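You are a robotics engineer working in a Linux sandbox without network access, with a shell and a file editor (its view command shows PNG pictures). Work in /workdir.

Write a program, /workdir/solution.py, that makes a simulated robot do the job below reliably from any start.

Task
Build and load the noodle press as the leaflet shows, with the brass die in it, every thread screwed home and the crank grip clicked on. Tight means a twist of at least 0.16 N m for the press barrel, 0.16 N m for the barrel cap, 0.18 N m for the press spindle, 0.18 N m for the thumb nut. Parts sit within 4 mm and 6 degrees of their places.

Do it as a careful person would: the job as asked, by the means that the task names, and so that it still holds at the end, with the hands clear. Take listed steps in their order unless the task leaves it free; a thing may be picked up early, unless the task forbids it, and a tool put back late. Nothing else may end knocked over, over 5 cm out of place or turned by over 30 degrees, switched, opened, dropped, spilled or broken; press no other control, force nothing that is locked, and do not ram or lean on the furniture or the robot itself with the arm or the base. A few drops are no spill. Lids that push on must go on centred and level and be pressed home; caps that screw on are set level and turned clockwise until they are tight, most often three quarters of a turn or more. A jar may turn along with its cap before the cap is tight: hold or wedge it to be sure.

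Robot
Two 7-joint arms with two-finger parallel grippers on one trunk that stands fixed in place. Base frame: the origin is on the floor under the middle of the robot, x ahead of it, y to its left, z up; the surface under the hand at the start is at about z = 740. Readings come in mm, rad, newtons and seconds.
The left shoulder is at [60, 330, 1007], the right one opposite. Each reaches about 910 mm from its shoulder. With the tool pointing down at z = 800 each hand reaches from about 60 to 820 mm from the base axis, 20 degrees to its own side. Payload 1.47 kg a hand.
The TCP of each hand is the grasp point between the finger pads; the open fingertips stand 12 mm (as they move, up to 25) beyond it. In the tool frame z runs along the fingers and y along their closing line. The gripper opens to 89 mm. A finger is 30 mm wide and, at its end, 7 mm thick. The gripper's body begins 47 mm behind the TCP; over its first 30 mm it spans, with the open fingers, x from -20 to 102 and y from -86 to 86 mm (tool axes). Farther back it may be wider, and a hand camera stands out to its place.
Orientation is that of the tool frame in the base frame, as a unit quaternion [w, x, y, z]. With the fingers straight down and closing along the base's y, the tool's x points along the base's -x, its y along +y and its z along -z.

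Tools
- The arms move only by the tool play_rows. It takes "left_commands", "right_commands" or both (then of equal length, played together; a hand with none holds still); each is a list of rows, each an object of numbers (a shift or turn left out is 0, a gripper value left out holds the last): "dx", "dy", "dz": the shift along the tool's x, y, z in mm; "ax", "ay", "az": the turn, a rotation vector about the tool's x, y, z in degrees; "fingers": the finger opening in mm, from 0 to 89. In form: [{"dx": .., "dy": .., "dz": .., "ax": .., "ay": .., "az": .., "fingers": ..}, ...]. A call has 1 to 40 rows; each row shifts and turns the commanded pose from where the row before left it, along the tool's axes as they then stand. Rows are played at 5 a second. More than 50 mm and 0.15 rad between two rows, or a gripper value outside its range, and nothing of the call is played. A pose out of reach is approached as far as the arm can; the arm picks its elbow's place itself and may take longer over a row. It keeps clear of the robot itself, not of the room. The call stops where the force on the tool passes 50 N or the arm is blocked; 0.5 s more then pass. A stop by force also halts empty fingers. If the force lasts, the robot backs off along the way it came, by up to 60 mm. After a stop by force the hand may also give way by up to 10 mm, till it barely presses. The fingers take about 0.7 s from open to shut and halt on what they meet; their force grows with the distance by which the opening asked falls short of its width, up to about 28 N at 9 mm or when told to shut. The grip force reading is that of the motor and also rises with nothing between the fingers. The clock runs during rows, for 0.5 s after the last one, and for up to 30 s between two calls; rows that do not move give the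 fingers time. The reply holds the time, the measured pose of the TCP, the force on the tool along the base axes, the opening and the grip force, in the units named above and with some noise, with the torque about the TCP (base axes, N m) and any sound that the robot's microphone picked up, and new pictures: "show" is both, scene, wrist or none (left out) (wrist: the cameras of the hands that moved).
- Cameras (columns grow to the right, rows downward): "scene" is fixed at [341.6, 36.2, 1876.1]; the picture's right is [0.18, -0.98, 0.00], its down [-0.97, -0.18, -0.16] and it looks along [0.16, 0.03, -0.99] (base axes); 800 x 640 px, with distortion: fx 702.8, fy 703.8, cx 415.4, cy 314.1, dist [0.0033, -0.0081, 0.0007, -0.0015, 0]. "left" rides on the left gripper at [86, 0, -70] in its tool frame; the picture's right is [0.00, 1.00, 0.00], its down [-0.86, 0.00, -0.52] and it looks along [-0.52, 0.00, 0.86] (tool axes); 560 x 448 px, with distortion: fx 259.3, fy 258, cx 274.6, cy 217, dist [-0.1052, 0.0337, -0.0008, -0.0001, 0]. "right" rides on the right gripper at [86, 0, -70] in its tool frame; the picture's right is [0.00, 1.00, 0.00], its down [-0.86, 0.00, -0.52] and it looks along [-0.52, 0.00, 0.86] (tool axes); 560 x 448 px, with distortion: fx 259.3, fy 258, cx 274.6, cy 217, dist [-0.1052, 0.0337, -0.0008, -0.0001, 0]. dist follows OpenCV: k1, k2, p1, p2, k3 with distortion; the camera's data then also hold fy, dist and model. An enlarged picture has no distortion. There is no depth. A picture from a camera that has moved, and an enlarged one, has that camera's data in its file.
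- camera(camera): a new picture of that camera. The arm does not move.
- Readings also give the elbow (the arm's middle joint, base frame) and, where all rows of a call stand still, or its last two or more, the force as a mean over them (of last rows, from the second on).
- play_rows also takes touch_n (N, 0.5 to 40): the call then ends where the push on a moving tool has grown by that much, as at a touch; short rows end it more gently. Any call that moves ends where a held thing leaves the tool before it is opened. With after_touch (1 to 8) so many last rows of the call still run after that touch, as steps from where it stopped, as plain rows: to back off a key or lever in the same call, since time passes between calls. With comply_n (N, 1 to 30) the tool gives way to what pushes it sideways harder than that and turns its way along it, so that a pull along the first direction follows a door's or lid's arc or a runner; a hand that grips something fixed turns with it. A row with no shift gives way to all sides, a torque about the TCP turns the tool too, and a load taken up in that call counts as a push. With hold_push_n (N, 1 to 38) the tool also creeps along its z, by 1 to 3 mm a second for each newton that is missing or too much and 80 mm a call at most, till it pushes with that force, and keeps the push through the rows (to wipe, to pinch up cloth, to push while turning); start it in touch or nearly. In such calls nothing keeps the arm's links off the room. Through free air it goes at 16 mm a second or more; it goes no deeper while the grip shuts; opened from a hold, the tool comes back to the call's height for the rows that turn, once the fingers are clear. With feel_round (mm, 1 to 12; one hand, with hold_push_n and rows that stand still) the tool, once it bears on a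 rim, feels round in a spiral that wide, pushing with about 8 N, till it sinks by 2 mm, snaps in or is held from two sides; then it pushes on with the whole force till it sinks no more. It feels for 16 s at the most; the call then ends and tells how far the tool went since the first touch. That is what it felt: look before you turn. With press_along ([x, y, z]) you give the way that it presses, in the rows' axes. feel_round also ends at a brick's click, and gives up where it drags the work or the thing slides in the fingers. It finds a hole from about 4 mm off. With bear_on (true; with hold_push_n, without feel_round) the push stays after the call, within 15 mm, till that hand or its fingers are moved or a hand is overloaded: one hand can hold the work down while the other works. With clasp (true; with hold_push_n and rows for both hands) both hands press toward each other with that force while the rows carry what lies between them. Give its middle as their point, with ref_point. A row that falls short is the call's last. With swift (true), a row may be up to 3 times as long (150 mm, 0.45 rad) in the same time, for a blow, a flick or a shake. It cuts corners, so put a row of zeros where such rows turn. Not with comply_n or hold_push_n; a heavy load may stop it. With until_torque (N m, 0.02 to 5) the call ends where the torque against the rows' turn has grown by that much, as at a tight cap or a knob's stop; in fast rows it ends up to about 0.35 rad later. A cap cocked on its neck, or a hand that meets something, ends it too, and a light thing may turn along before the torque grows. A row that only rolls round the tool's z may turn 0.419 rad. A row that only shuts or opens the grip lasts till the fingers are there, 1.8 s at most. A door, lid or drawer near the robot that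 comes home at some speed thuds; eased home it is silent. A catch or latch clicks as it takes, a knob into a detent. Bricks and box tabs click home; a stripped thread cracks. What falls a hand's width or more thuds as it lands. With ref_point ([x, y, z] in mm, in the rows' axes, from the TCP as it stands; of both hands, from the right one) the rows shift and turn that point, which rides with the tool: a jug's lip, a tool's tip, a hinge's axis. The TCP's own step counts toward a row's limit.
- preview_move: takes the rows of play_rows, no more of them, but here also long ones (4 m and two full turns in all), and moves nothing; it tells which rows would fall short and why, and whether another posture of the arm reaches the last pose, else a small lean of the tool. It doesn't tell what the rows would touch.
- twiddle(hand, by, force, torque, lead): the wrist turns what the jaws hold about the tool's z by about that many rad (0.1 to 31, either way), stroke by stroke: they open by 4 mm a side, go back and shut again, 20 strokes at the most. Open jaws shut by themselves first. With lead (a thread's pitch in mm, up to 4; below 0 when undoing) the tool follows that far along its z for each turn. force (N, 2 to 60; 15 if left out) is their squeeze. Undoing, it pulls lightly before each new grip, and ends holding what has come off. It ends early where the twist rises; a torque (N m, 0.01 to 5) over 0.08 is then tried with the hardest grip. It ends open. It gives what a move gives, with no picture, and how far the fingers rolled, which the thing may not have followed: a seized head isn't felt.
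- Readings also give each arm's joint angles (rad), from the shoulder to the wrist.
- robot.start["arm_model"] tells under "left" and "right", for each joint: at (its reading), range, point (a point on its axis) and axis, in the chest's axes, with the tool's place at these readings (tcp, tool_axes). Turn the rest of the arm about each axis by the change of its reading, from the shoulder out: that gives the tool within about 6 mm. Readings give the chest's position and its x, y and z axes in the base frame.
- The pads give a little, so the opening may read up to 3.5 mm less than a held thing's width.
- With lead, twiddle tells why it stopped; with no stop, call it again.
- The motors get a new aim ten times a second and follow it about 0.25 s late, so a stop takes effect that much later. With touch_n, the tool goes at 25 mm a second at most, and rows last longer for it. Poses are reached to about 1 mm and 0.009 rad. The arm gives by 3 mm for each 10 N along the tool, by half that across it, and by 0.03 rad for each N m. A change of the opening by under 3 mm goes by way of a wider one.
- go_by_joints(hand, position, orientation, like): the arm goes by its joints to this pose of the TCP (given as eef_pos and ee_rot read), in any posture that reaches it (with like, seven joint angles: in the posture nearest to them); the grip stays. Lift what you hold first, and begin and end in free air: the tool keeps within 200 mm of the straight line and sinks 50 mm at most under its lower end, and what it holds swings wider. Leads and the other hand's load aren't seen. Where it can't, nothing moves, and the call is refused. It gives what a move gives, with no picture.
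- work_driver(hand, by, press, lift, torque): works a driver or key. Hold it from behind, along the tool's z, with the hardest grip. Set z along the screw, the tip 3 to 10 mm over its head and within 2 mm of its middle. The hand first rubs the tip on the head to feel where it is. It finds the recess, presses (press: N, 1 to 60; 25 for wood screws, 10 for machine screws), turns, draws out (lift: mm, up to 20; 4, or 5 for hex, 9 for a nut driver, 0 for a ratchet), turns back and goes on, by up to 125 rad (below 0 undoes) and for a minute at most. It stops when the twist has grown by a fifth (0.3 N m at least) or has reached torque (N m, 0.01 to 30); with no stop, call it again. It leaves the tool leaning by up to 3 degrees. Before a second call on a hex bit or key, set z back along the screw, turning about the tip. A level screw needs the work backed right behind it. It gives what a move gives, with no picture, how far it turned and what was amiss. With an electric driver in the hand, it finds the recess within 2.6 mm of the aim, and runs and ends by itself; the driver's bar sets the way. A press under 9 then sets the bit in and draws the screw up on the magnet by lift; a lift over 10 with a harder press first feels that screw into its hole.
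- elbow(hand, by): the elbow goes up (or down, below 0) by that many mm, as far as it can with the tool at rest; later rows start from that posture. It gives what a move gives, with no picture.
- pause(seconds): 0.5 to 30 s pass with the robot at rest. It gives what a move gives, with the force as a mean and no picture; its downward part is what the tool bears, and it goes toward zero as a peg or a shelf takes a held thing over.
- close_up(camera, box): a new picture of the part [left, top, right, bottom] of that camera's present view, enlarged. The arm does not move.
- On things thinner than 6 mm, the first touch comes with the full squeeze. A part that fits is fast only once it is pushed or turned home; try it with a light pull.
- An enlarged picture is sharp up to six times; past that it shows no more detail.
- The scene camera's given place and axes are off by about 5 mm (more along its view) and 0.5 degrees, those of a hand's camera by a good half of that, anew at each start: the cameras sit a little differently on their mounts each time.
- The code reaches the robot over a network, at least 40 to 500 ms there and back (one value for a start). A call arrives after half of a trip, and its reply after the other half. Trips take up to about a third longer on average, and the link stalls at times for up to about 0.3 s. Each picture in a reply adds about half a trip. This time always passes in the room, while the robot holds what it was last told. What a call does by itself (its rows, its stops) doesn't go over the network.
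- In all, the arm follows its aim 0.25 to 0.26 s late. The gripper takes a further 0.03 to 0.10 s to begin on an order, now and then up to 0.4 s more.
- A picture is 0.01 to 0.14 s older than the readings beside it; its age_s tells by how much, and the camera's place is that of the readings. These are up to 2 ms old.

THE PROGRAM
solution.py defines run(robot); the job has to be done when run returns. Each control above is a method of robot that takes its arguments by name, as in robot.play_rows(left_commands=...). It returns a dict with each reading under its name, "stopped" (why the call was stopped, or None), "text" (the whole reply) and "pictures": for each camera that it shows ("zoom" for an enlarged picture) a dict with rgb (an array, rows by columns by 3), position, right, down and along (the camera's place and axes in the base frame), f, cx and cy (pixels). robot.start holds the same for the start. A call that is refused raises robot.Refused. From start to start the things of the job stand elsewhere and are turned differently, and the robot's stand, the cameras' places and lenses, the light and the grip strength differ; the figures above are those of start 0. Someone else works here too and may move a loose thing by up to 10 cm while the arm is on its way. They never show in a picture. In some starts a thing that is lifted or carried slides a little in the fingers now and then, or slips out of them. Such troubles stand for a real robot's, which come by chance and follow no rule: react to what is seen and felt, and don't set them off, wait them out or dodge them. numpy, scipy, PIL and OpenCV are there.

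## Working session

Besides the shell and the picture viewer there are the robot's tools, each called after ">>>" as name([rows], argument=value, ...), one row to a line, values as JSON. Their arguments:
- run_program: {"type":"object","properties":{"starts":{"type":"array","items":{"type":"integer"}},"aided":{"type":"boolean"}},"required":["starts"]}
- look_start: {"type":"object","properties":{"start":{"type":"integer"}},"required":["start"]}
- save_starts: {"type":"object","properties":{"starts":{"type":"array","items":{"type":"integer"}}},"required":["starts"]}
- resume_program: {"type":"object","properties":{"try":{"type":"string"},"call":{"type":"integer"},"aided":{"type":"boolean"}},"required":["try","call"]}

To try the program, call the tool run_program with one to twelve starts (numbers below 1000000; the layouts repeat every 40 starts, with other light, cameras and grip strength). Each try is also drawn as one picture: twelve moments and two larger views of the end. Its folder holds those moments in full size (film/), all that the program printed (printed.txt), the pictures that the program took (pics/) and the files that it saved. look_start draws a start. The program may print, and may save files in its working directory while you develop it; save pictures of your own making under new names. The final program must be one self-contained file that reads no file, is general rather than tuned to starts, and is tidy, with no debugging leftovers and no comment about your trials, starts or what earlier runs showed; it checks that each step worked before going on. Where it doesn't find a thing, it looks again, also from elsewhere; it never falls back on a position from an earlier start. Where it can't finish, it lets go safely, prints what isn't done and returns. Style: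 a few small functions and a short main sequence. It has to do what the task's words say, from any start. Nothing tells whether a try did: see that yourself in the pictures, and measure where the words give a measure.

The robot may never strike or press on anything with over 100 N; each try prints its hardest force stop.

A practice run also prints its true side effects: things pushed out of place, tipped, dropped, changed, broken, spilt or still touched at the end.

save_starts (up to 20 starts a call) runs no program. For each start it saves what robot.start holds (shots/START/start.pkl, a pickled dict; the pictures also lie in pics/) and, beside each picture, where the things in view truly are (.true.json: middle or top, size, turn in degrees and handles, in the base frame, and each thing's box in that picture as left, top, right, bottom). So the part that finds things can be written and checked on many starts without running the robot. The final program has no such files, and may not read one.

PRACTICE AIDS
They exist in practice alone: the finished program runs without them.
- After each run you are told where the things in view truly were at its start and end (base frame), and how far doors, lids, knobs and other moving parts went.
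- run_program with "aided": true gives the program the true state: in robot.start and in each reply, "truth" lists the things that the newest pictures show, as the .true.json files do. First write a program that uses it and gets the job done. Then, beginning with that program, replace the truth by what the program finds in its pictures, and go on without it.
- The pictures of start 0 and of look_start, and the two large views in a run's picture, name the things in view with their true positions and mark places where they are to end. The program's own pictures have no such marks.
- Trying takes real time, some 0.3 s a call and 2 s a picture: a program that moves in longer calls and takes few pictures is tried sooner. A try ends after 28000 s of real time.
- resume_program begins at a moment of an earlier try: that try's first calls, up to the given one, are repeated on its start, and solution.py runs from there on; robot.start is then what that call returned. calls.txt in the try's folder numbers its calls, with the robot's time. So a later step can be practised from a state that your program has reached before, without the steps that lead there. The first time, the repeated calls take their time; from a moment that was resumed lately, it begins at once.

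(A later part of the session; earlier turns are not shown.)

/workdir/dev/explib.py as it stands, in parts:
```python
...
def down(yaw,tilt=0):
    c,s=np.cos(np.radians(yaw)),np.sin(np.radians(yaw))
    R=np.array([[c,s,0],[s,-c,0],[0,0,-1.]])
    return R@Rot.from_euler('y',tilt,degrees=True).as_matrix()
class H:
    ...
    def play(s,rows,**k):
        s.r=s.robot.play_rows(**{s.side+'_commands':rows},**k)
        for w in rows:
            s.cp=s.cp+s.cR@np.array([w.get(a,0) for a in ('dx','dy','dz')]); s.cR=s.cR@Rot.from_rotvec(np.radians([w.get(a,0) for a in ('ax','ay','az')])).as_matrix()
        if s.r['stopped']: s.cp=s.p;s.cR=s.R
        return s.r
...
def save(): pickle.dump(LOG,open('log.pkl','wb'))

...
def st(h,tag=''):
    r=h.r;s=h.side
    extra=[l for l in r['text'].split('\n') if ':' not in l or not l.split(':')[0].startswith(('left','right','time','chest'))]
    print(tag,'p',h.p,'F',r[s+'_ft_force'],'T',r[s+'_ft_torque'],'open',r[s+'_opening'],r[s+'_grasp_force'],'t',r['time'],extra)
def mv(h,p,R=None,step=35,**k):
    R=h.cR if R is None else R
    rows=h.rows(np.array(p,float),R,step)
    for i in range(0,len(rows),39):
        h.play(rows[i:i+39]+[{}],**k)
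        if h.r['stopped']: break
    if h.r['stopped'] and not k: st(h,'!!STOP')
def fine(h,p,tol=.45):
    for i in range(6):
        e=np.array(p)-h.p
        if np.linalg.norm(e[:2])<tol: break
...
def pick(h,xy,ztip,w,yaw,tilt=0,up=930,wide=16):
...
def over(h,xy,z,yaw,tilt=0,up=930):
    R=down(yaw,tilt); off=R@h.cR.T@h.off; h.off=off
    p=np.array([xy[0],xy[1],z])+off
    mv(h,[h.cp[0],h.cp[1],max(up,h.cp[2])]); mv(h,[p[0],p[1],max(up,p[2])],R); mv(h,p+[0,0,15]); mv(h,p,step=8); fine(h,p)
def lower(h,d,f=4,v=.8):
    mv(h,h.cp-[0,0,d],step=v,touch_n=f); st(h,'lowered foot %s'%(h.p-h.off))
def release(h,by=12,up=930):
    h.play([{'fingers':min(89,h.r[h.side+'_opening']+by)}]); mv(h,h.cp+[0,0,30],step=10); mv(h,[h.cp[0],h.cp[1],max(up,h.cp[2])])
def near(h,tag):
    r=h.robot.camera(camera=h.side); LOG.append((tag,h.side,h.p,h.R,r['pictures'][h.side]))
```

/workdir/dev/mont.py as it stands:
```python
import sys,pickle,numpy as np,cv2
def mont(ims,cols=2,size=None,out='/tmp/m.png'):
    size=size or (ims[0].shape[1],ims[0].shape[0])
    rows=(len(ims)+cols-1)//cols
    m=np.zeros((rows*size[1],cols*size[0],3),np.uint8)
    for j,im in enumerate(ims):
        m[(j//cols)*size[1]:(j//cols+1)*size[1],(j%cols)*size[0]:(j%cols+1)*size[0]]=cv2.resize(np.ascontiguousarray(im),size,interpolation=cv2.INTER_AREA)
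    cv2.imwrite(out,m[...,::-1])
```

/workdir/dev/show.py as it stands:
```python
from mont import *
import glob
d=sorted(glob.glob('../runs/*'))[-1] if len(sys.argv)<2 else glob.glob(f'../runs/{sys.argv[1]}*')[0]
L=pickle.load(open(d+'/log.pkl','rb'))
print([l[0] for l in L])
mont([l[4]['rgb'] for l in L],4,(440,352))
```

View /tmp/m.png

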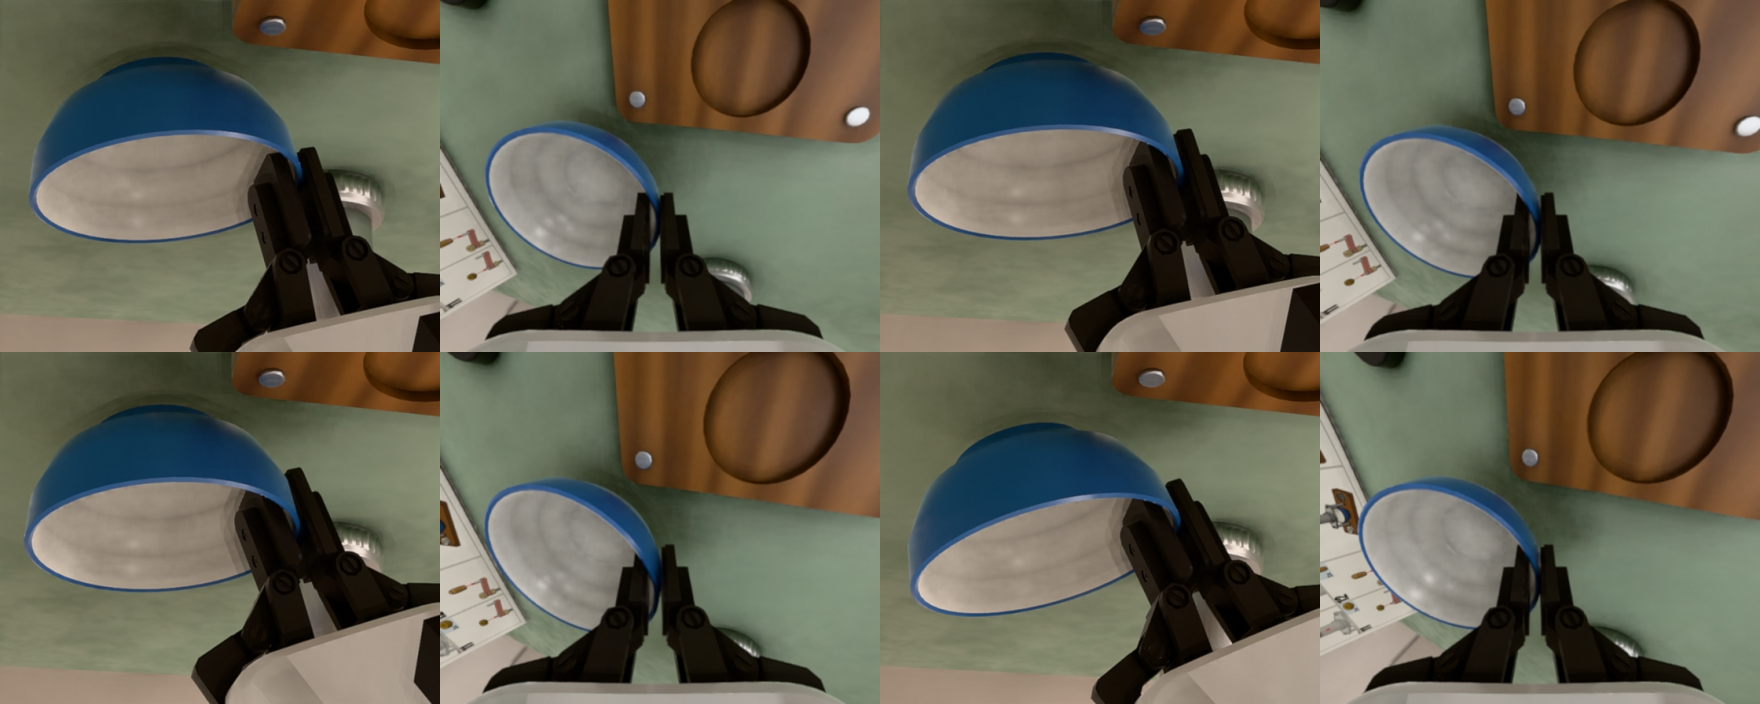

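```bash
cd /workdir/dev; cat >> explib.py <<'E'
def bowlR(az,lean):
    return down(az+90)@Rot.from_euler('x',lean,degrees=True).as_matrix()
def tr(h,n):
    r=h.robot.camera(camera='scene')
    t=[t for t in r['truth'] if t['name']==n]
    if not t:
        r=h.robot.camera(camera=h.side)
        t=[t for t in r['truth'] if t['name']==n]
    print('   TRUTH',{k:v for k,v in t[0].items() if k!='size'} if t else None); return np.array(t[0]['centre']) if t else None
def tw(h,**k):
    h.r=h.robot.twiddle(hand=h.side,**k); h.cp=h.p;h.cR=h.R; st(h,'twiddle %s'%k)
E
cat > e1.py <<'E'
def run(robot):
    L,h=H(robot,'left'),H(robot,'right')
    SL=np.array([515.4,-.4]); SR=np.array([515.0,.3])
    c=np.array([564,198])
    R=bowlR(180,13)
    p=np.array([c[0]-51.5,c[1],786])+R@[0,0,24-25]
    L.play([{'fingers':26}]); mv(L,p-R@[0,0,120],R); mv(L,p-R@[0,0,30]); mv(L,p,step=8); L.play([{'fingers':0}]); st(L,'bowl')
    L.off=L.p-[*c,740]
    mv(L,L.cp+[0,0,36],step=6); tr(L,'catch bowl')
    mv(L,np.array([400,198,776])+L.off,step=20); mv(L,np.array([400,0,776])+L.off,step=20);  mv(L,np.array([400,0,765])+L.off,step=20)
    mv(L,np.array([515-25,0,765])+L.off,step=8,touch_n=4); st(L,'in'); tr(L,'catch bowl')
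    lower(L,10,3); L.play([{'fingers':16}]); st(L,'open'); L.play([{'dz':-5}]*8,touch_n=4); st(L,'out'); tr(L,'catch bowl')
    L.play([{'fingers':0}])
    R=bowlR(180,30)
    tip=lambda x,z: np.array([515.4+x,-.4,z])-R@[0,0,24.5]
    mv(L,tip(-95,830),R); mv(L,tip(-95,786),step=10); mv(L,tip(-50,786),step=1.2,touch_n=2.5); st(L,'pushed'); near(L,'pushed')
    mv(L,L.cp-[20,0,0],step=10);  mv(L,L.cp+[0,0,100]); mv(L,[400,400,1000],down(0)); tr(L,'catch bowl')
    pick(h,[619.5,-440],746,52,0); over(h,SR,855,30); near(h,'die'); lower(h,14); release(h); tr(h,'fine die'); near(h,'die')
    mv(h,[400,-400,1000],down(0))
    pick(L,[497,321.5],815,54,0,up=1000); near(L,'barrel'); over(L,SL,863,-30,up=1000); near(L,'barrel'); lower(L,22); tr(L,'press barrel')
    tw(L,by=1.5,lead=2,force=15); tr(L,'press barrel')
    tw(L,by=3,lead=2,force=20,torque=.25); tr(L,'press barrel')
    tw(L,by=10,lead=2,force=20,torque=.25); tr(L,'press barrel')
    save()
E
cat explib.py e1.py > ../solution.py
```

```text
(no output)
```

>>> resume_program(try="007_start7", call=94, aided=true)

```text
start 7: the program ran to its end; ended at 308 s after 79 calls; force stops 0; side effects: none; picture: runs/009_start7/film.png
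truly, at the start (base frame, mm): catch bowl middle [602.0, 195.0, 763.0], turned 3.0 degrees; fine die middle [783.0, -75.0, 747.0], turned -128.0 degrees; slotted die middle [744.0, 265.0, 747.0], turned 37.0 degrees; coarse die middle [698.0, 56.0, 747.0], turned 171.0 degrees; rice dough middle [492.0, -326.0, 769.0], turned -157.0 degrees; press piston middle [624.0, -348.0, 755.0], turned 65.0 degrees; press crank middle [743.0, -190.0, 759.0], turned -174.0 degrees; press barrel middle [497.0, 322.0, 792.0], turned -131.0 degrees; barrel cap middle [745.0, -282.0, 754.0], turned -83.0 degrees; press spindle middle [616.0, -139.0, 799.0], turned -81.0 degrees; thumb nut middle [643.0, -19.0, 747.0], turned -117.0 degrees; crank grip middle [629.0, -223.0, 791.0], turned -81.0 degrees
truly, at the end (base frame, mm): catch bowl middle [557.0, 199.0, 763.0], turned 6.0 degrees; fine die middle [555.0, -380.0, 747.0], turned -147.0 degrees; slotted die middle [515.0, 114.0, 762.0], turned 126.0 degrees; coarse die middle [514.0, -115.0, 762.0], turned 106.0 degrees; rice dough middle [492.0, -326.0, 769.0], turned -157.0 degrees; press piston middle [624.0, -348.0, 755.0], turned 65.0 degrees; press crank middle [743.0, -190.0, 759.0], turned -174.0 degrees; press barrel middle [515.0, 0.0, 898.0], turned 22.0 degrees; barrel cap middle [745.0, -282.0, 754.0], turned -83.0 degrees; press spindle middle [616.0, -139.0, 799.0], turned -81.0 degrees; thumb nut middle [643.0, -19.0, 747.0], turned -117.0 degrees; crank grip middle [629.0, -223.0, 791.0], turned -81.0 degrees; spindle rack middle [623.0, -183.0, 761.0], turned -81.0 degrees; dough saucer middle [490.0, -230.0, 747.0], turned -90.0 degrees
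8.5   0.3 802.6] F [0.2, -0.6, -0.5] T [0.02, 0.01, 0.01] open 16.0 0.1 t 165.7 []
out p [428.6   0.9 841.7] F [0.9, 0.1, 0.0] T [0.02, 0.01, 0.0] open 16.0 0.1 t 167.9 []
   TRUTH {'name': 'catch bowl', 'centre': [557.0, 199.0, 763.0], 'yaw': 6.0, 'tilt': 0, 'foot_top_z': [740.0, 786.0]}
pushed p [452.   -0.3 806.6] F [0.4, 0.0, -0.8] T [-0.02, 0.0, 0.03] open 0.0 22.9 t 180.6 []
   TRUTH {'name': 'catch bowl', 'centre': [557.0, 199.0, 763.0], 'yaw': 6.0, 'tilt': 0, 'foot_top_z': [740.0, 786.0]}
grasp p [ 619.7 -439.7  767.6] F [-0.3, 0.0, 0.8] T [0.0, -0.03, 0.0] open 0.0 22.7 t 198.3 []
lifted p [ 621.3 -438.   929.7] F [0.0, 0.3, -0.4] T [0.01, 0.02, -0.01] open 0.0 22.1 t 202.6 []
lowered foot [514.18  -0.16 840.5 ] p [514.2   0.2 868.1] F [-0.5, 1.2, 0.1] T [-0.01, 0.01, 0.0] open 0.0 22.9 t 217.7 []
   TRUTH {'name': 'fine die', 'centre': [555.0, -380.0, 747.0], 'yaw': -147.0, 'tilt': 0, 'foot_top_z': [740.0, 754.0]}
grasp p [496.9 321.2 837.6] F [-0.4, -0.3, 0.6] T [0.01, -0.03, -0.03] open 53.8 27.9 t 234.3 []
lifted p [494.1 321.6 999. ] F [-1.2, -0.3, -3.1] T [0.02, -0.03, -0.03] open 53.8 27.7 t 238.6 []
lowered foot [515.64  -0.29 849.8 ] p [515.4  -0.5 947.4] F [-1.7, -0.6, -2.0] T [0.07, -0.14, 0.01] open 53.8 27.9 t 250.0 ["stopped in row 18 (left hand): the force on the tool changed by as much as was asked; the commanded pose now lies on the row's line, as far along as the tool got"]
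   TRUTH {'name': 'press barrel', 'centre': [515.0, 0.0, 902.0], 'yaw': -162.0, 'tilt': 0, 'foot_top_z': [850.0, 955.0]}
twiddle {'by': 1.5, 'lead': 2, 'force': 15} p [514.5  -0.7 946.7] F [0.3, 0.3, -0.4] T [0.01, -0.01, 0.0] open 67.9 0.0 t 257.0 ['fingers rolled: 1.501', 'strokes: 2']
   TRUTH {'name': 'press barrel', 'centre': [515.0, 0.0, 901.0], 'yaw': 112.0, 'tilt': 0, 'foot_top_z': [849.0, 954.0]}
twiddle {'by': 3, 'lead': 2, 'force': 20, 'torque': 0.25} p [515.4   0.4 945.4] F [-0.6, 0.6, 0.3] T [-0.01, -0.03, -0.01] open 68.1 0.1 t 273.3 ['fingers rolled: 3.002', 'strokes: 3']
   TRUTH {'name': 'press barrel', 'centre': [515.0, 0.0, 900.0], 'yaw': -60.0, 'tilt': 0, 'foot_top_z': [848.0, 953.0]}
twiddle {'by': 10, 'lead': 2, 'force': 20, 'torque': 0.25} p [515.   -0.1 943.1] F [0.7, 0.4, 0.3] T [0.0, 0.0, -0.01] open 67.5 0.0 t 307.9 ['fingers rolled: 4.8', 'strokes: 4', 'stopped: the twist at the wrist rose to the torque asked for']
   TRUTH {'name': 'press barrel', 'centre': [515.0, 0.0, 898.0], 'yaw': 22.0, 'tilt': 0, 'foot_top_z': [845.0, 950.0]}
```

```bash
cd /workdir; cut -c1-200 runs/009*/printed.txt | head -14; cd dev; python3 show.py
```

```text
bowl p [512.5 198.4 787.3] F [1.0, 0.1, 0.6] T [0.02, 0.02, -0.01] open 0.0 23.0 t 148.4 []
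   TRUTH {'name': 'catch bowl', 'centre': [557.0, 199.0, 763.0], 'yaw': 6.0, 'tilt': 0, 'foot_top_z': [740.0, 786.0]}
in p [439.8   0.1 811.3] F [0.8, -0.1, 0.0] T [0.0, 0.02, 0.01] open 0.0 22.5 t 161.2 []
   TRUTH {'name': 'catch bowl', 'centre': [557.0, 199.0, 763.0], 'yaw': 6.0, 'tilt': 0, 'foot_top_z': [740.0, 786.0]}
lowered foot [490.   -0.1 755.2] p [438.5   0.3 802.5] F [-0.2, -0.8, -0.1] T [0.04, 0.01, -0.01] open 0.0 23.2 t 164.7 []
open p [438.5   0.3 802.6] F [0.2, -0.6, -0.5] T [0.02, 0.01, 0.01] open 16.0 0.1 t 165.7 []
out p [428.6   0.9 841.7] F [0.9, 0.1, 0.0] T [0.02, 0.01, 0.0] open 16.0 0.1 t 167.9 []
   TRUTH {'name': 'catch bowl', 'centre': [557.0, 199.0, 763.0], 'yaw': 6.0, 'tilt': 0, 'foot_top_z': [740.0, 786.0]}
pushed p [452.   -0.3 806.6] F [0.4, 0.0, -0.8] T [-0.02, 0.0, 0.03] open 0.0 22.9 t 180.6 []
   TRUTH {'name': 'catch bowl', 'centre': [557.0, 199.0, 763.0], 'yaw': 6.0, 'tilt': 0, 'foot_top_z': [740.0, 786.0]}
grasp p [ 619.7 -439.7  767.6] F [-0.3, 0.0, 0.8] T [0.0, -0.03, 0.0] open 0.0 22.7 t 198.3 []
lifted p [ 621.3 -438.   929.7] F [0.0, 0.3, -0.4] T [0.01, 0.02, -0.01] open 0.0 22.1 t 202.6 []
lowered foot [514.18  -0.16 840.5 ] p [514.2   0.2 868.1] F [-0.5, 1.2, 0.1] T [-0.01, 0.01, 0.0] open 0.0 22.9 t 217.7 []
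   TRUTH {'name': 'fine die', 'centre': [555.0, -380.0, 747.0], 'yaw': -147.0, 'tilt': 0, 'foot_top_z': [740.0, 754.0]}
['pushed', 'die', 'die', 'barrel', 'barrel']
```

```bash
cd /workdir/dev; cat > e1.py <<'E'
def pk(h,n,ztip,w,yaw,tilt=0,up=930,wide=16,known=None):
    for i in range(3):
        c=tr(h,n)
        c=known if c is None or (known is not None and np.linalg.norm(c[:2]-known)<2) else c
        pick(h,c[:2],ztip,w,yaw,tilt,up,wide)
        if h.r[h.side+'_opening']>3: return
def run(robot):
    L,h=H(robot,'left'),H(robot,'right')
    SL=np.array([515.4,-.4]); SR=np.array([515.0,.3])
    c=tr(L,'catch bowl')[:2]
    R=bowlR(180,13)
    p=np.array([c[0]-51.5,c[1],786])+R@[0,0,24-25]
    L.play([{'fingers':26}]); mv(L,p-R@[0,0,120],R); mv(L,p-R@[0,0,30]); mv(L,p,step=8); L.play([{'fingers':0}]); st(L,'bowl')
    L.off=L.p-[*c,740]
    mv(L,L.cp+[0,0,36],step=6); tr(L,'catch bowl')
    mv(L,np.array([400,198,776])+L.off,step=20); mv(L,np.array([400,0,776])+L.off,step=20);  mv(L,np.array([400,0,765])+L.off,step=20)
    mv(L,np.array([515-25,0,765])+L.off,step=8,touch_n=4); st(L,'in'); tr(L,'catch bowl')
    lower(L,10,3); L.play([{'fingers':16}]); st(L,'open'); L.play([{'dz':-5}]*8,touch_n=4); st(L,'out'); tr(L,'catch bowl')
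    L.play([{'fingers':0}])
    R=bowlR(180,30)
    tip=lambda x,z: np.array([515.4+x,-.4,z])-R@[0,0,24.5]
    mv(L,tip(-95,830),R); mv(L,tip(-95,786),step=10); mv(L,tip(-50,786),step=1.2,touch_n=2.5); st(L,'pushed'); near(L,'pushed')
    mv(L,L.cp-[20,0,0],step=10);  mv(L,L.cp+[0,0,100]); mv(L,[400,400,1000],down(0)); tr(L,'catch bowl')
    pk(h,'fine die',746,52,0); over(h,SR,855,30); near(h,'die'); lower(h,14); release(h); tr(h,'fine die'); near(h,'die')
    mv(h,[400,-400,1000],down(0))
    pk(L,'press barrel',815,54,0,up=1000); over(L,SL,863,-30,up=1000); near(L,'barrel'); lower(L,22); tr(L,'press barrel')
    tw(L,by=20,lead=3,force=20,torque=.25); tr(L,'press barrel')
    mv(L,L.cp+[0,0,60]); mv(L,[400,400,1000],down(0))
    pk(h,'rice dough',783,45,0,up=1040); over(h,SR,956,30,up=1040); near(h,'dough'); lower(h,46,v=2); release(h,up=1040); tr(h,'rice dough'); near(h,'dough')
    pk(h,'press piston',759,16,0,up=1020); over(h,SR,956,30,up=1020); near(h,'piston'); lower(h,45,v=1.5); release(h,6,up=1020); tr(h,'press piston'); near(h,'piston')
    pk(h,'barrel cap',743,61,0,up=1020); over(h,SR,956,30,up=1020); near(h,'cap'); lower(h,22); tr(h,'barrel cap')
    tw(h,by=20,lead=3,force=20,torque=.25); tr(h,'barrel cap'); mv(h,h.cp+[0,0,50]); near(h,'cap')
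    pk(h,'press spindle',809,26,0,up=1080,known=np.array([616,-139])); h.off[2]-=6; over(h,SR,974,30,up=1080); near(h,'spindle'); lower(h,30); tr(h,'press spindle')
    tw(h,by=30,lead=3,force=20,torque=.27); tr(h,'press spindle'); mv(h,h.cp+[0,0,50]); near(h,'spindle')
    save()
E
cat explib.py e1.py > ../solution.py
```

```text
(no output)
```

>>> resume_program(try="007_start7", call=94, aided=true)

```text
start 7: the program ran to its end; ended at 532 s after 219 calls; force stops 1, the hardest at 56 N; side effects: none; picture: runs/010_start7/film.png
truly, at the start (base frame, mm): catch bowl middle [602.0, 195.0, 763.0], turned 3.0 degrees; fine die middle [783.0, -75.0, 747.0], turned -128.0 degrees; slotted die middle [744.0, 265.0, 747.0], turned 37.0 degrees; coarse die middle [698.0, 56.0, 747.0], turned 171.0 degrees; rice dough middle [492.0, -326.0, 769.0], turned -157.0 degrees; press piston middle [624.0, -348.0, 755.0], turned 65.0 degrees; press crank middle [743.0, -190.0, 759.0], turned -174.0 degrees; press barrel middle [497.0, 322.0, 792.0], turned -131.0 degrees; barrel cap middle [745.0, -282.0, 754.0], turned -83.0 degrees; press spindle middle [616.0, -139.0, 799.0], turned -81.0 degrees; thumb nut middle [643.0, -19.0, 747.0], turned -117.0 degrees; crank grip middle [629.0, -223.0, 791.0], turned -81.0 degrees
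truly, at the end (base frame, mm): catch bowl middle [516.0, 0.0, 783.0], turned 9.0 degrees; slotted die middle [515.0, 114.0, 762.0], turned 126.0 degrees; coarse die middle [514.0, -115.0, 762.0], turned 106.0 degrees; rice dough middle [514.0, -1.0, 888.0], turned -129.0 degrees; press piston middle [514.0, 0.0, 932.0], turned 82.0 degrees; press crank middle [743.0, -190.0, 759.0], turned -174.0 degrees; press barrel middle [515.0, 0.0, 898.0], turned 34.0 degrees; barrel cap middle [781.0, 323.0, 754.0], turned 163.0 degrees; press spindle middle [518.0, -3.0, 1001.0], turned -1.0 degrees; thumb nut middle [643.0, -19.0, 747.0], turned -117.0 degrees; crank grip middle [629.0, -223.0, 791.0], turned -81.0 degrees; spindle rack middle [623.0, -183.0, 761.0], turned -81.0 degrees; dough saucer middle [490.0, -230.0, 747.0], turned -90.0 degrees
ommanded pose is now the measured one']
lifted p [ 742.  -283.6  988.8] F [0.6, -0.3, -0.5] T [0.02, 0.01, 0.04] open 22.3 28.0 t 417.0 []
!!STOP p [ 543.   -23.8 1000.9] F [-1.9, 2.3, 0.6] T [-0.18, -0.15, -0.03] open 0.0 20.4 t 421.1 ['heard: thud', 'stops so far: 1, the hardest at 56 N', 'stopped in row 12 (right hand): the force on the tool passed its limit at 56 N (the readings are from after the stop); the commanded pose is now the measured one']
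lowered foot [515.81   0.44 942.2 ] p [515.8   2.  972.6] F [-0.8, -0.6, 0.4] T [0.02, 0.01, 0.03] open 0.0 20.8 t 434.6 ['stops so far: 1, the hardest at 56 N', "stopped in row 23 (right hand): the force on the tool changed by as much as was asked; the commanded pose now lies on the row's line, as far along as the tool got"]
   TRUTH {'name': 'barrel cap', 'centre': [781.0, 323.0, 754.0], 'yaw': 163.0, 'tilt': 180, 'foot_top_z': [740.0, 768.0]}
twiddle {'by': 20, 'lead': 3, 'force': 20, 'torque': 0.25} p [514.1   2.  972.7] F [0.8, -0.5, 0.1] T [-0.02, 0.01, -0.01] open 0.0 20.3 t 436.8 ['stops so far: 1, the hardest at 56 N', 'fingers rolled: 0.0', 'strokes: 0', 'stopped: the jaws are shut, and hold nothing']
   TRUTH {'name': 'barrel cap', 'centre': [781.0, 323.0, 754.0], 'yaw': 163.0, 'tilt': 180, 'foot_top_z': [740.0, 768.0]}
   TRUTH {'name': 'press spindle', 'centre': [616.0, -139.0, 799.0], 'yaw': -81.0, 'tilt': 0, 'foot_top_z': [746.0, 853.0]}
grasp p [ 615.6 -138.8  834.7] F [0.2, 0.6, -0.6] T [0.01, -0.02, 0.02] open 25.7 27.2 t 451.4 ['stops so far: 1, the hardest at 56 N']
lifted p [ 614.1 -139.  1080.3] F [0.4, 0.3, -1.9] T [0.02, 0.0, 0.02] open 25.7 27.5 t 456.2 ['stops so far: 1, the hardest at 56 N']
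lowered foot [515.05   0.03 947.9 ] p [ 514.6   -0.  1036.6] F [0.4, 0.0, 0.3] T [-0.06, -0.06, 0.02] open 25.7 27.7 t 469.3 ['stops so far: 1, the hardest at 56 N', "stopped in row 37 (right hand): the force on the tool changed by as much as was asked; the commanded pose now lies on the row's line, as far along as the tool got"]
   TRUTH {'name': 'press spindle', 'centre': [516.0, 0.0, 1001.0], 'yaw': -51.0, 'tilt': 0, 'foot_top_z': [948.0, 1055.0]}
twiddle {'by': 30, 'lead': 3, 'force': 20, 'torque': 0.27} p [ 515.9   -0.7 1037.5] F [0.0, 0.5, 0.2] T [0.01, -0.01, 0.01] open 38.5 0.1 t 530.8 ['stops so far: 1, the hardest at 56 N', 'fingers rolled: 17.977', 'strokes: 7']
   TRUTH {'name': 'press spindle', 'centre': [518.0, -3.0, 1001.0], 'yaw': -1.0, 'tilt': 0, 'foot_top_z': [948.0, 1055.0]}
```

```bash
cd /workdir; cut -c1-200 runs/010*/printed.txt | grep -v ^lifted | head -36; cd dev; python3 show.py
```

```text
   TRUTH {'name': 'catch bowl', 'centre': [543.0, 200.0, 763.0], 'yaw': 8.0, 'tilt': 0, 'foot_top_z': [740.0, 786.0]}
bowl p [490.8 201.  787.7] F [0.3, -0.3, 0.7] T [-0.02, 0.02, -0.02] open 6.9 28.1 t 148.8 []
   TRUTH {'name': 'catch bowl', 'centre': [544.0, 199.0, 798.0], 'yaw': 7.0, 'tilt': 2, 'foot_top_z': [773.0, 823.0]}
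in p [438.4   1.6 811.9] F [0.7, 0.3, 0.1] T [0.0, 0.04, 0.0] open 6.3 27.9 t 161.4 []
   TRUTH {'name': 'catch bowl', 'centre': [492.0, 1.0, 787.0], 'yaw': 7.0, 'tilt': 3, 'foot_top_z': [761.0, 813.0]}
lowered foot [489.9   0.8 761.6] p [437.7   1.8 809.3] F [-0.3, 0.6, 0.1] T [-0.04, 0.02, 0.04] open 6.3 27.7 t 163.2 ["stopped in row 6 (left hand): the force on the tool changed by as much as was as
open p [437.7   1.8 809.3] F [-0.3, -1.0, 0.2] T [0.01, 0.02, 0.02] open 16.1 0.1 t 164.2 []
out p [427.4   2.2 849.1] F [0.3, -0.3, 0.9] T [0.0, 0.0, 0.02] open 16.1 0.0 t 166.4 []
   TRUTH {'name': 'catch bowl', 'centre': [492.0, 0.0, 783.0], 'yaw': 7.0, 'tilt': 0, 'foot_top_z': [760.0, 806.0]}
pushed p [445.   -1.4 806.4] F [-0.8, -0.7, -0.1] T [0.0, 0.03, 0.01] open 0.0 22.3 t 178.1 ["stopped in row 34 (left hand): the force on the tool changed by as much as was asked; the commanded pose n
   TRUTH {'name': 'catch bowl', 'centre': [516.0, 0.0, 783.0], 'yaw': 10.0, 'tilt': 0, 'foot_top_z': [760.0, 806.0]}
   TRUTH {'name': 'fine die', 'centre': [620.0, -440.0, 747.0], 'yaw': -157.0, 'tilt': 0, 'foot_top_z': [740.0, 754.0]}
grasp p [ 620.3 -440.3  767.9] F [0.8, 0.1, 0.4] T [0.0, 0.0, 0.01] open 0.3 22.8 t 194.0 []
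   TRUTH {'name': 'fine die', 'centre': [555.0, -380.0, 747.0], 'yaw': -147.0, 'tilt': 0, 'foot_top_z': [740.0, 754.0]}
grasp p [ 555.3 -380.1  768.9] F [-0.8, -0.8, -1.1] T [0.01, 0.0, 0.0] open 51.1 28.1 t 207.9 []
!!STOP p [ 555.5 -379.7  901.1] F [-0.2, 0.0, 2.4] T [0.0, -0.03, 0.0] open 0.2 15.5 t 210.8 ['stopped in row 6 (right hand): the held thing left the tool; the commanded pose is now the measured one']
   TRUTH {'name': 'fine die', 'centre': [556.0, -352.0, 747.0], 'yaw': -145.0, 'tilt': 0, 'foot_top_z': [740.0, 754.0]}
grasp p [ 556.2 -351.8  764.1] F [0.1, 0.7, -0.5] T [0.0, 0.0, 0.03] open 51.0 27.8 t 220.9 []
lowered foot [514.93   0.93 850.8 ] p [515.    1.2 874.9] F [0.2, 0.9, -2.6] T [0.03, 0.01, -0.02] open 51.0 27.5 t 235.7 ["stopped in row 7 (right hand): the force on the tool changed by as much as w
   TRUTH {'name': 'fine die', 'centre': [515.0, -1.0, 852.0], 'yaw': -116.0, 'tilt': 0, 'foot_top_z': [845.0, 859.0]}
   TRUTH {'name': 'press barrel', 'centre': [497.0, 322.0, 792.0], 'yaw': -131.0, 'tilt': 0, 'foot_top_z': [740.0, 845.0]}
grasp p [496.8 321.9 838.1] F [-1.0, 0.2, -0.1] T [0.01, -0.05, 0.03] open 53.5 28.1 t 257.4 []
lowered foot [515.02  -0.01 850.  ] p [514.8  -0.  948.1] F [-0.1, 0.5, -3.4] T [-0.13, 0.06, -0.01] open 53.5 28.0 t 273.6 ["stopped in row 21 (left hand): the force on the tool changed by as much as
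   TRUTH {'name': 'press barrel', 'centre': [515.0, 0.0, 902.0], 'yaw': -161.0, 'tilt': 0, 'foot_top_z': [850.0, 955.0]}
twiddle {'by': 20, 'lead': 3, 'force': 20, 'torque': 0.25} p [514.2  -0.4 944.7] F [0.2, -0.1, -0.1] T [0.0, -0.01, 0.0] open 68.3 0.0 t 311.2 ['fingers rolled: 8.919', 'strokes: 5', 'stopped: the twi
   TRUTH {'name': 'press barrel', 'centre': [515.0, 0.0, 898.0], 'yaw': 25.0, 'tilt': 0, 'foot_top_z': [845.0, 950.0]}
   TRUTH {'name': 'rice dough', 'centre': [492.0, -326.0, 769.0], 'yaw': -157.0, 'tilt': 0, 'foot_top_z': [740.0, 798.0]}
grasp p [ 491.7 -325.8  806.9] F [-0.7, -0.6, -0.8] T [-0.02, 0.01, -0.01] open 44.3 28.2 t 331.4 []
lowered foot [514.66   0.28 909.  ] p [514.3   0.3 975.9] F [0.8, -0.8, -2.4] T [-0.03, -0.02, 0.01] open 44.3 27.7 t 353.2 []
   TRUTH {'name': 'rice dough', 'centre': [514.0, -1.0, 888.0], 'yaw': -128.0, 'tilt': 0, 'foot_top_z': [859.0, 917.0]}
   TRUTH {'name': 'press piston', 'centre': [624.0, -348.0, 755.0], 'yaw': 65.0, 'tilt': 0, 'foot_top_z': [740.0, 771.0]}
grasp p [ 624.3 -348.2  785.6] F [0.1, 0.1, -0.4] T [-0.02, -0.05, -0.02] open 15.9 27.8 t 368.9 []
lowered foot [514.54   0.82 921.7 ] p [514.9   0.8 967.3] F [0.3, -0.9, -0.2] T [-0.03, 0.0, 0.03] open 15.9 27.9 t 391.4 ["stopped in row 26 (right hand): the force on the tool changed by as much as 
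   TRUTH {'name': 'press piston', 'centre': [515.0, 1.0, 932.0], 'yaw': 93.0, 'tilt': 0, 'foot_top_z': [917.0, 948.0]}
   TRUTH {'name': 'barrel cap', 'centre': [745.0, -282.0, 754.0], 'yaw': -83.0, 'tilt': 0, 'foot_top_z': [740.0, 768.0]}
grasp p [ 745.6 -280.5  770.4] F [-2.8, 0.4, 13.3] T [-0.27, 0.13, -0.02] open 58.7 20.9 t 412.0 []
['pushed', 'die', 'die', 'barrel', 'dough', 'dough', 'piston', 'piston', 'cap', 'cap', 'spindle', 'spindle']
```

View /tmp/m.png

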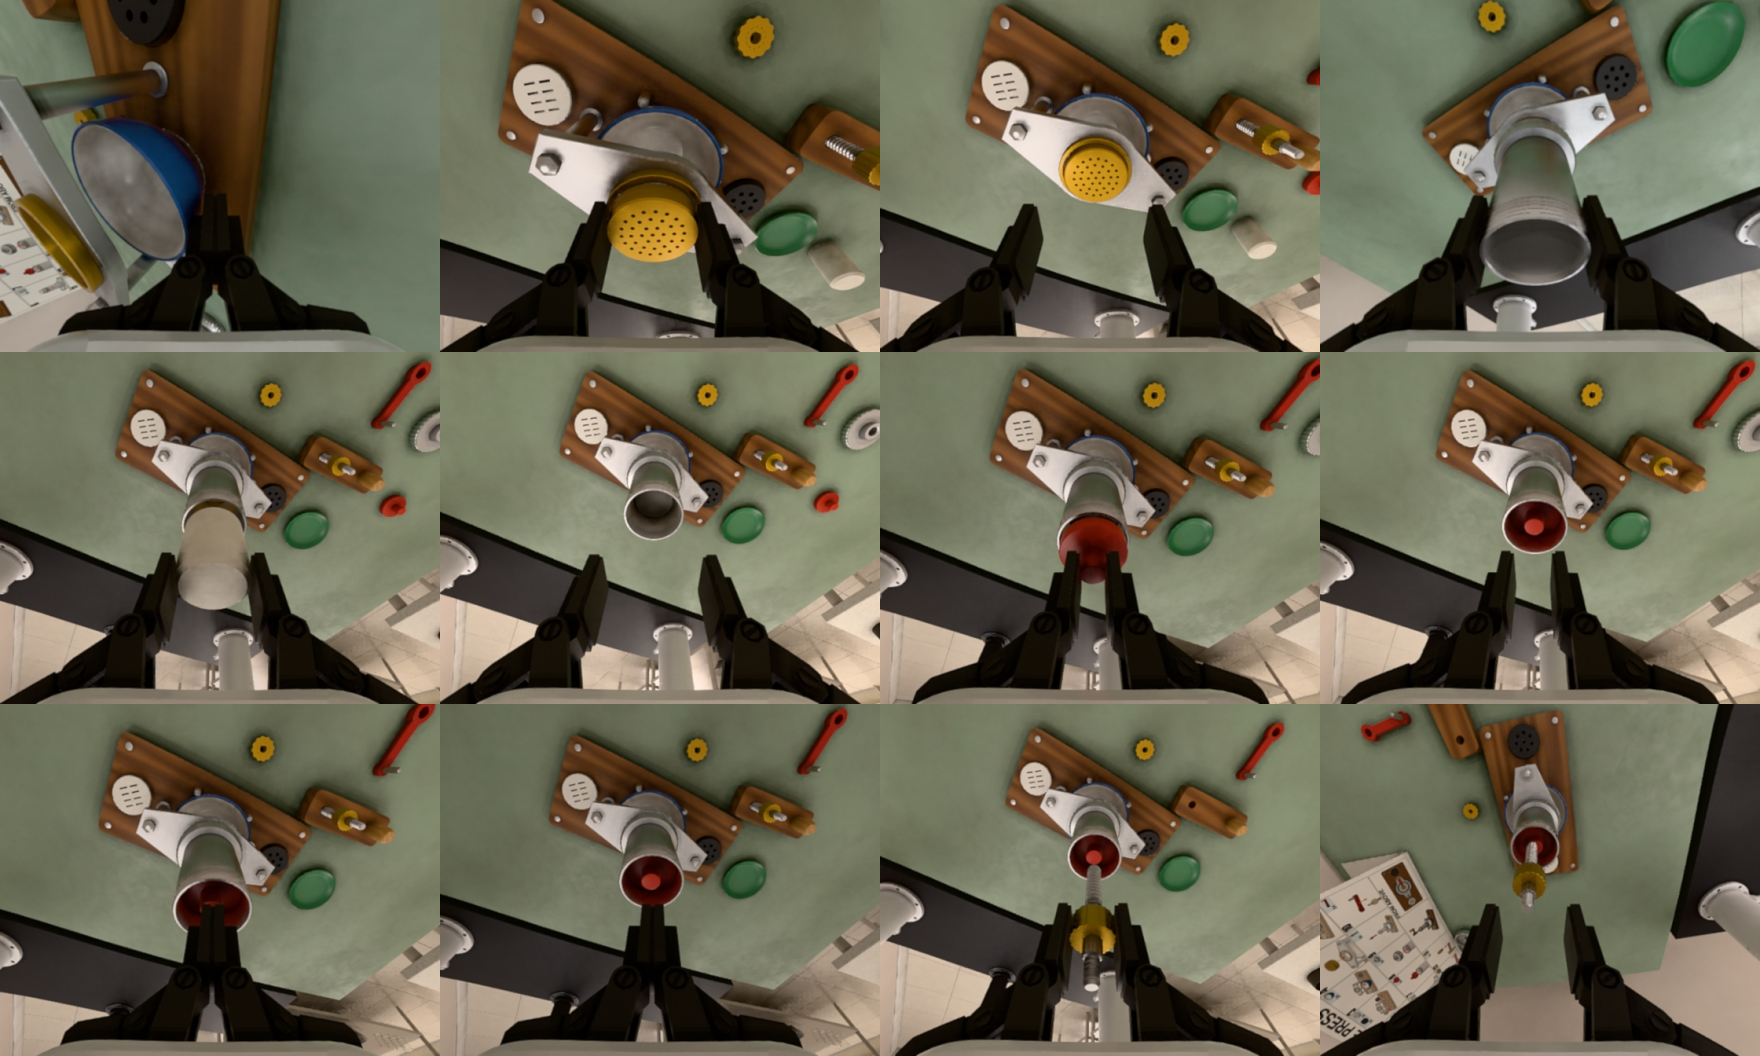

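```bash
cd /workdir
awk '$2>385 && $2<413' runs/010_start7/calls.txt; cd dev; python3 - <<'E'
s=open('explib.py').read()
s=s.replace("    if h.r['stopped'] and not k: st(h,'!!STOP')","""    if h.r['stopped'] and not k: st(h,'!!STOP')
    if h.r['stopped']: h.play([{}]*2); h.cp=h.p
    elif np.linalg.norm(h.p-h.cp)>2.2 and not k:
        print('resync',h.p-h.cp); h.cp=h.p""")
open('explib.py','w').write(s)
E
cat > e1.py <<'E'
def pk(h,n,ztip,w,yaw,tilt=0,up=930,wide=16,known=None):
    for i in range(3):
        c=tr(h,n)
        c=known if c is None or (known is not None and np.linalg.norm(c[:2]-known)<2) else c
        mv(h,[400,-300,max(h.cp[2],950)]); mv(h,[400,-300,930])
        pick(h,c[:2],ztip,w,yaw,tilt,900,wide)
        if h.r[h.side+'_opening']>3: break
    mv(h,[500,-250,930]); mv(h,[500,-250,up])
def run(robot):
    L,h=H(robot,'left'),H(robot,'right')
    SR=np.array([515.0,.3])
    pk(h,'barrel cap',744,61,0,up=1020); over(h,SR,956,30,up=1020); near(h,'cap'); lower(h,22); tr(h,'barrel cap')
    tw(h,by=20,lead=3,force=20,torque=.25); tr(h,'barrel cap'); mv(h,h.cp+[0,0,50]); near(h,'cap')
    pk(h,'press spindle',809,26,0,up=1080,known=np.array([616,-139])); h.off[2]-=6; over(h,SR,974,30,up=1080); near(h,'spindle'); lower(h,30); tr(h,'press spindle')
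    h.play([{'fingers':45}]); h.play([{}]*10); tr(h,'press spindle'); near(h,'spindle free')
    tw(h,by=30,lead=3,force=20,torque=.27); tr(h,'press spindle'); mv(h,h.cp+[0,0,50]); near(h,'spindle')
    save()
E
cat explib.py e1.py > ../solution.py
```

```text
248 385.6 s play_rows
249 385.6 s camera
250 391.4 s play_rows
251 392.8 s play_rows
252 394.2 s play_rows
253 395.2 s play_rows
254 395.4 s camera
255 395.6 s camera
256 395.7 s camera
257 396.7 s play_rows
258 399.5 s play_rows
259 401.1 s play_rows
260 403.3 s play_rows
261 404.6 s play_rows
262 405.6 s play_rows
263 406.6 s play_rows
264 407.6 s play_rows
265 408.6 s play_rows
266 409.6 s play_rows
267 410.5 s play_rows
268 412.0 s play_rows
```

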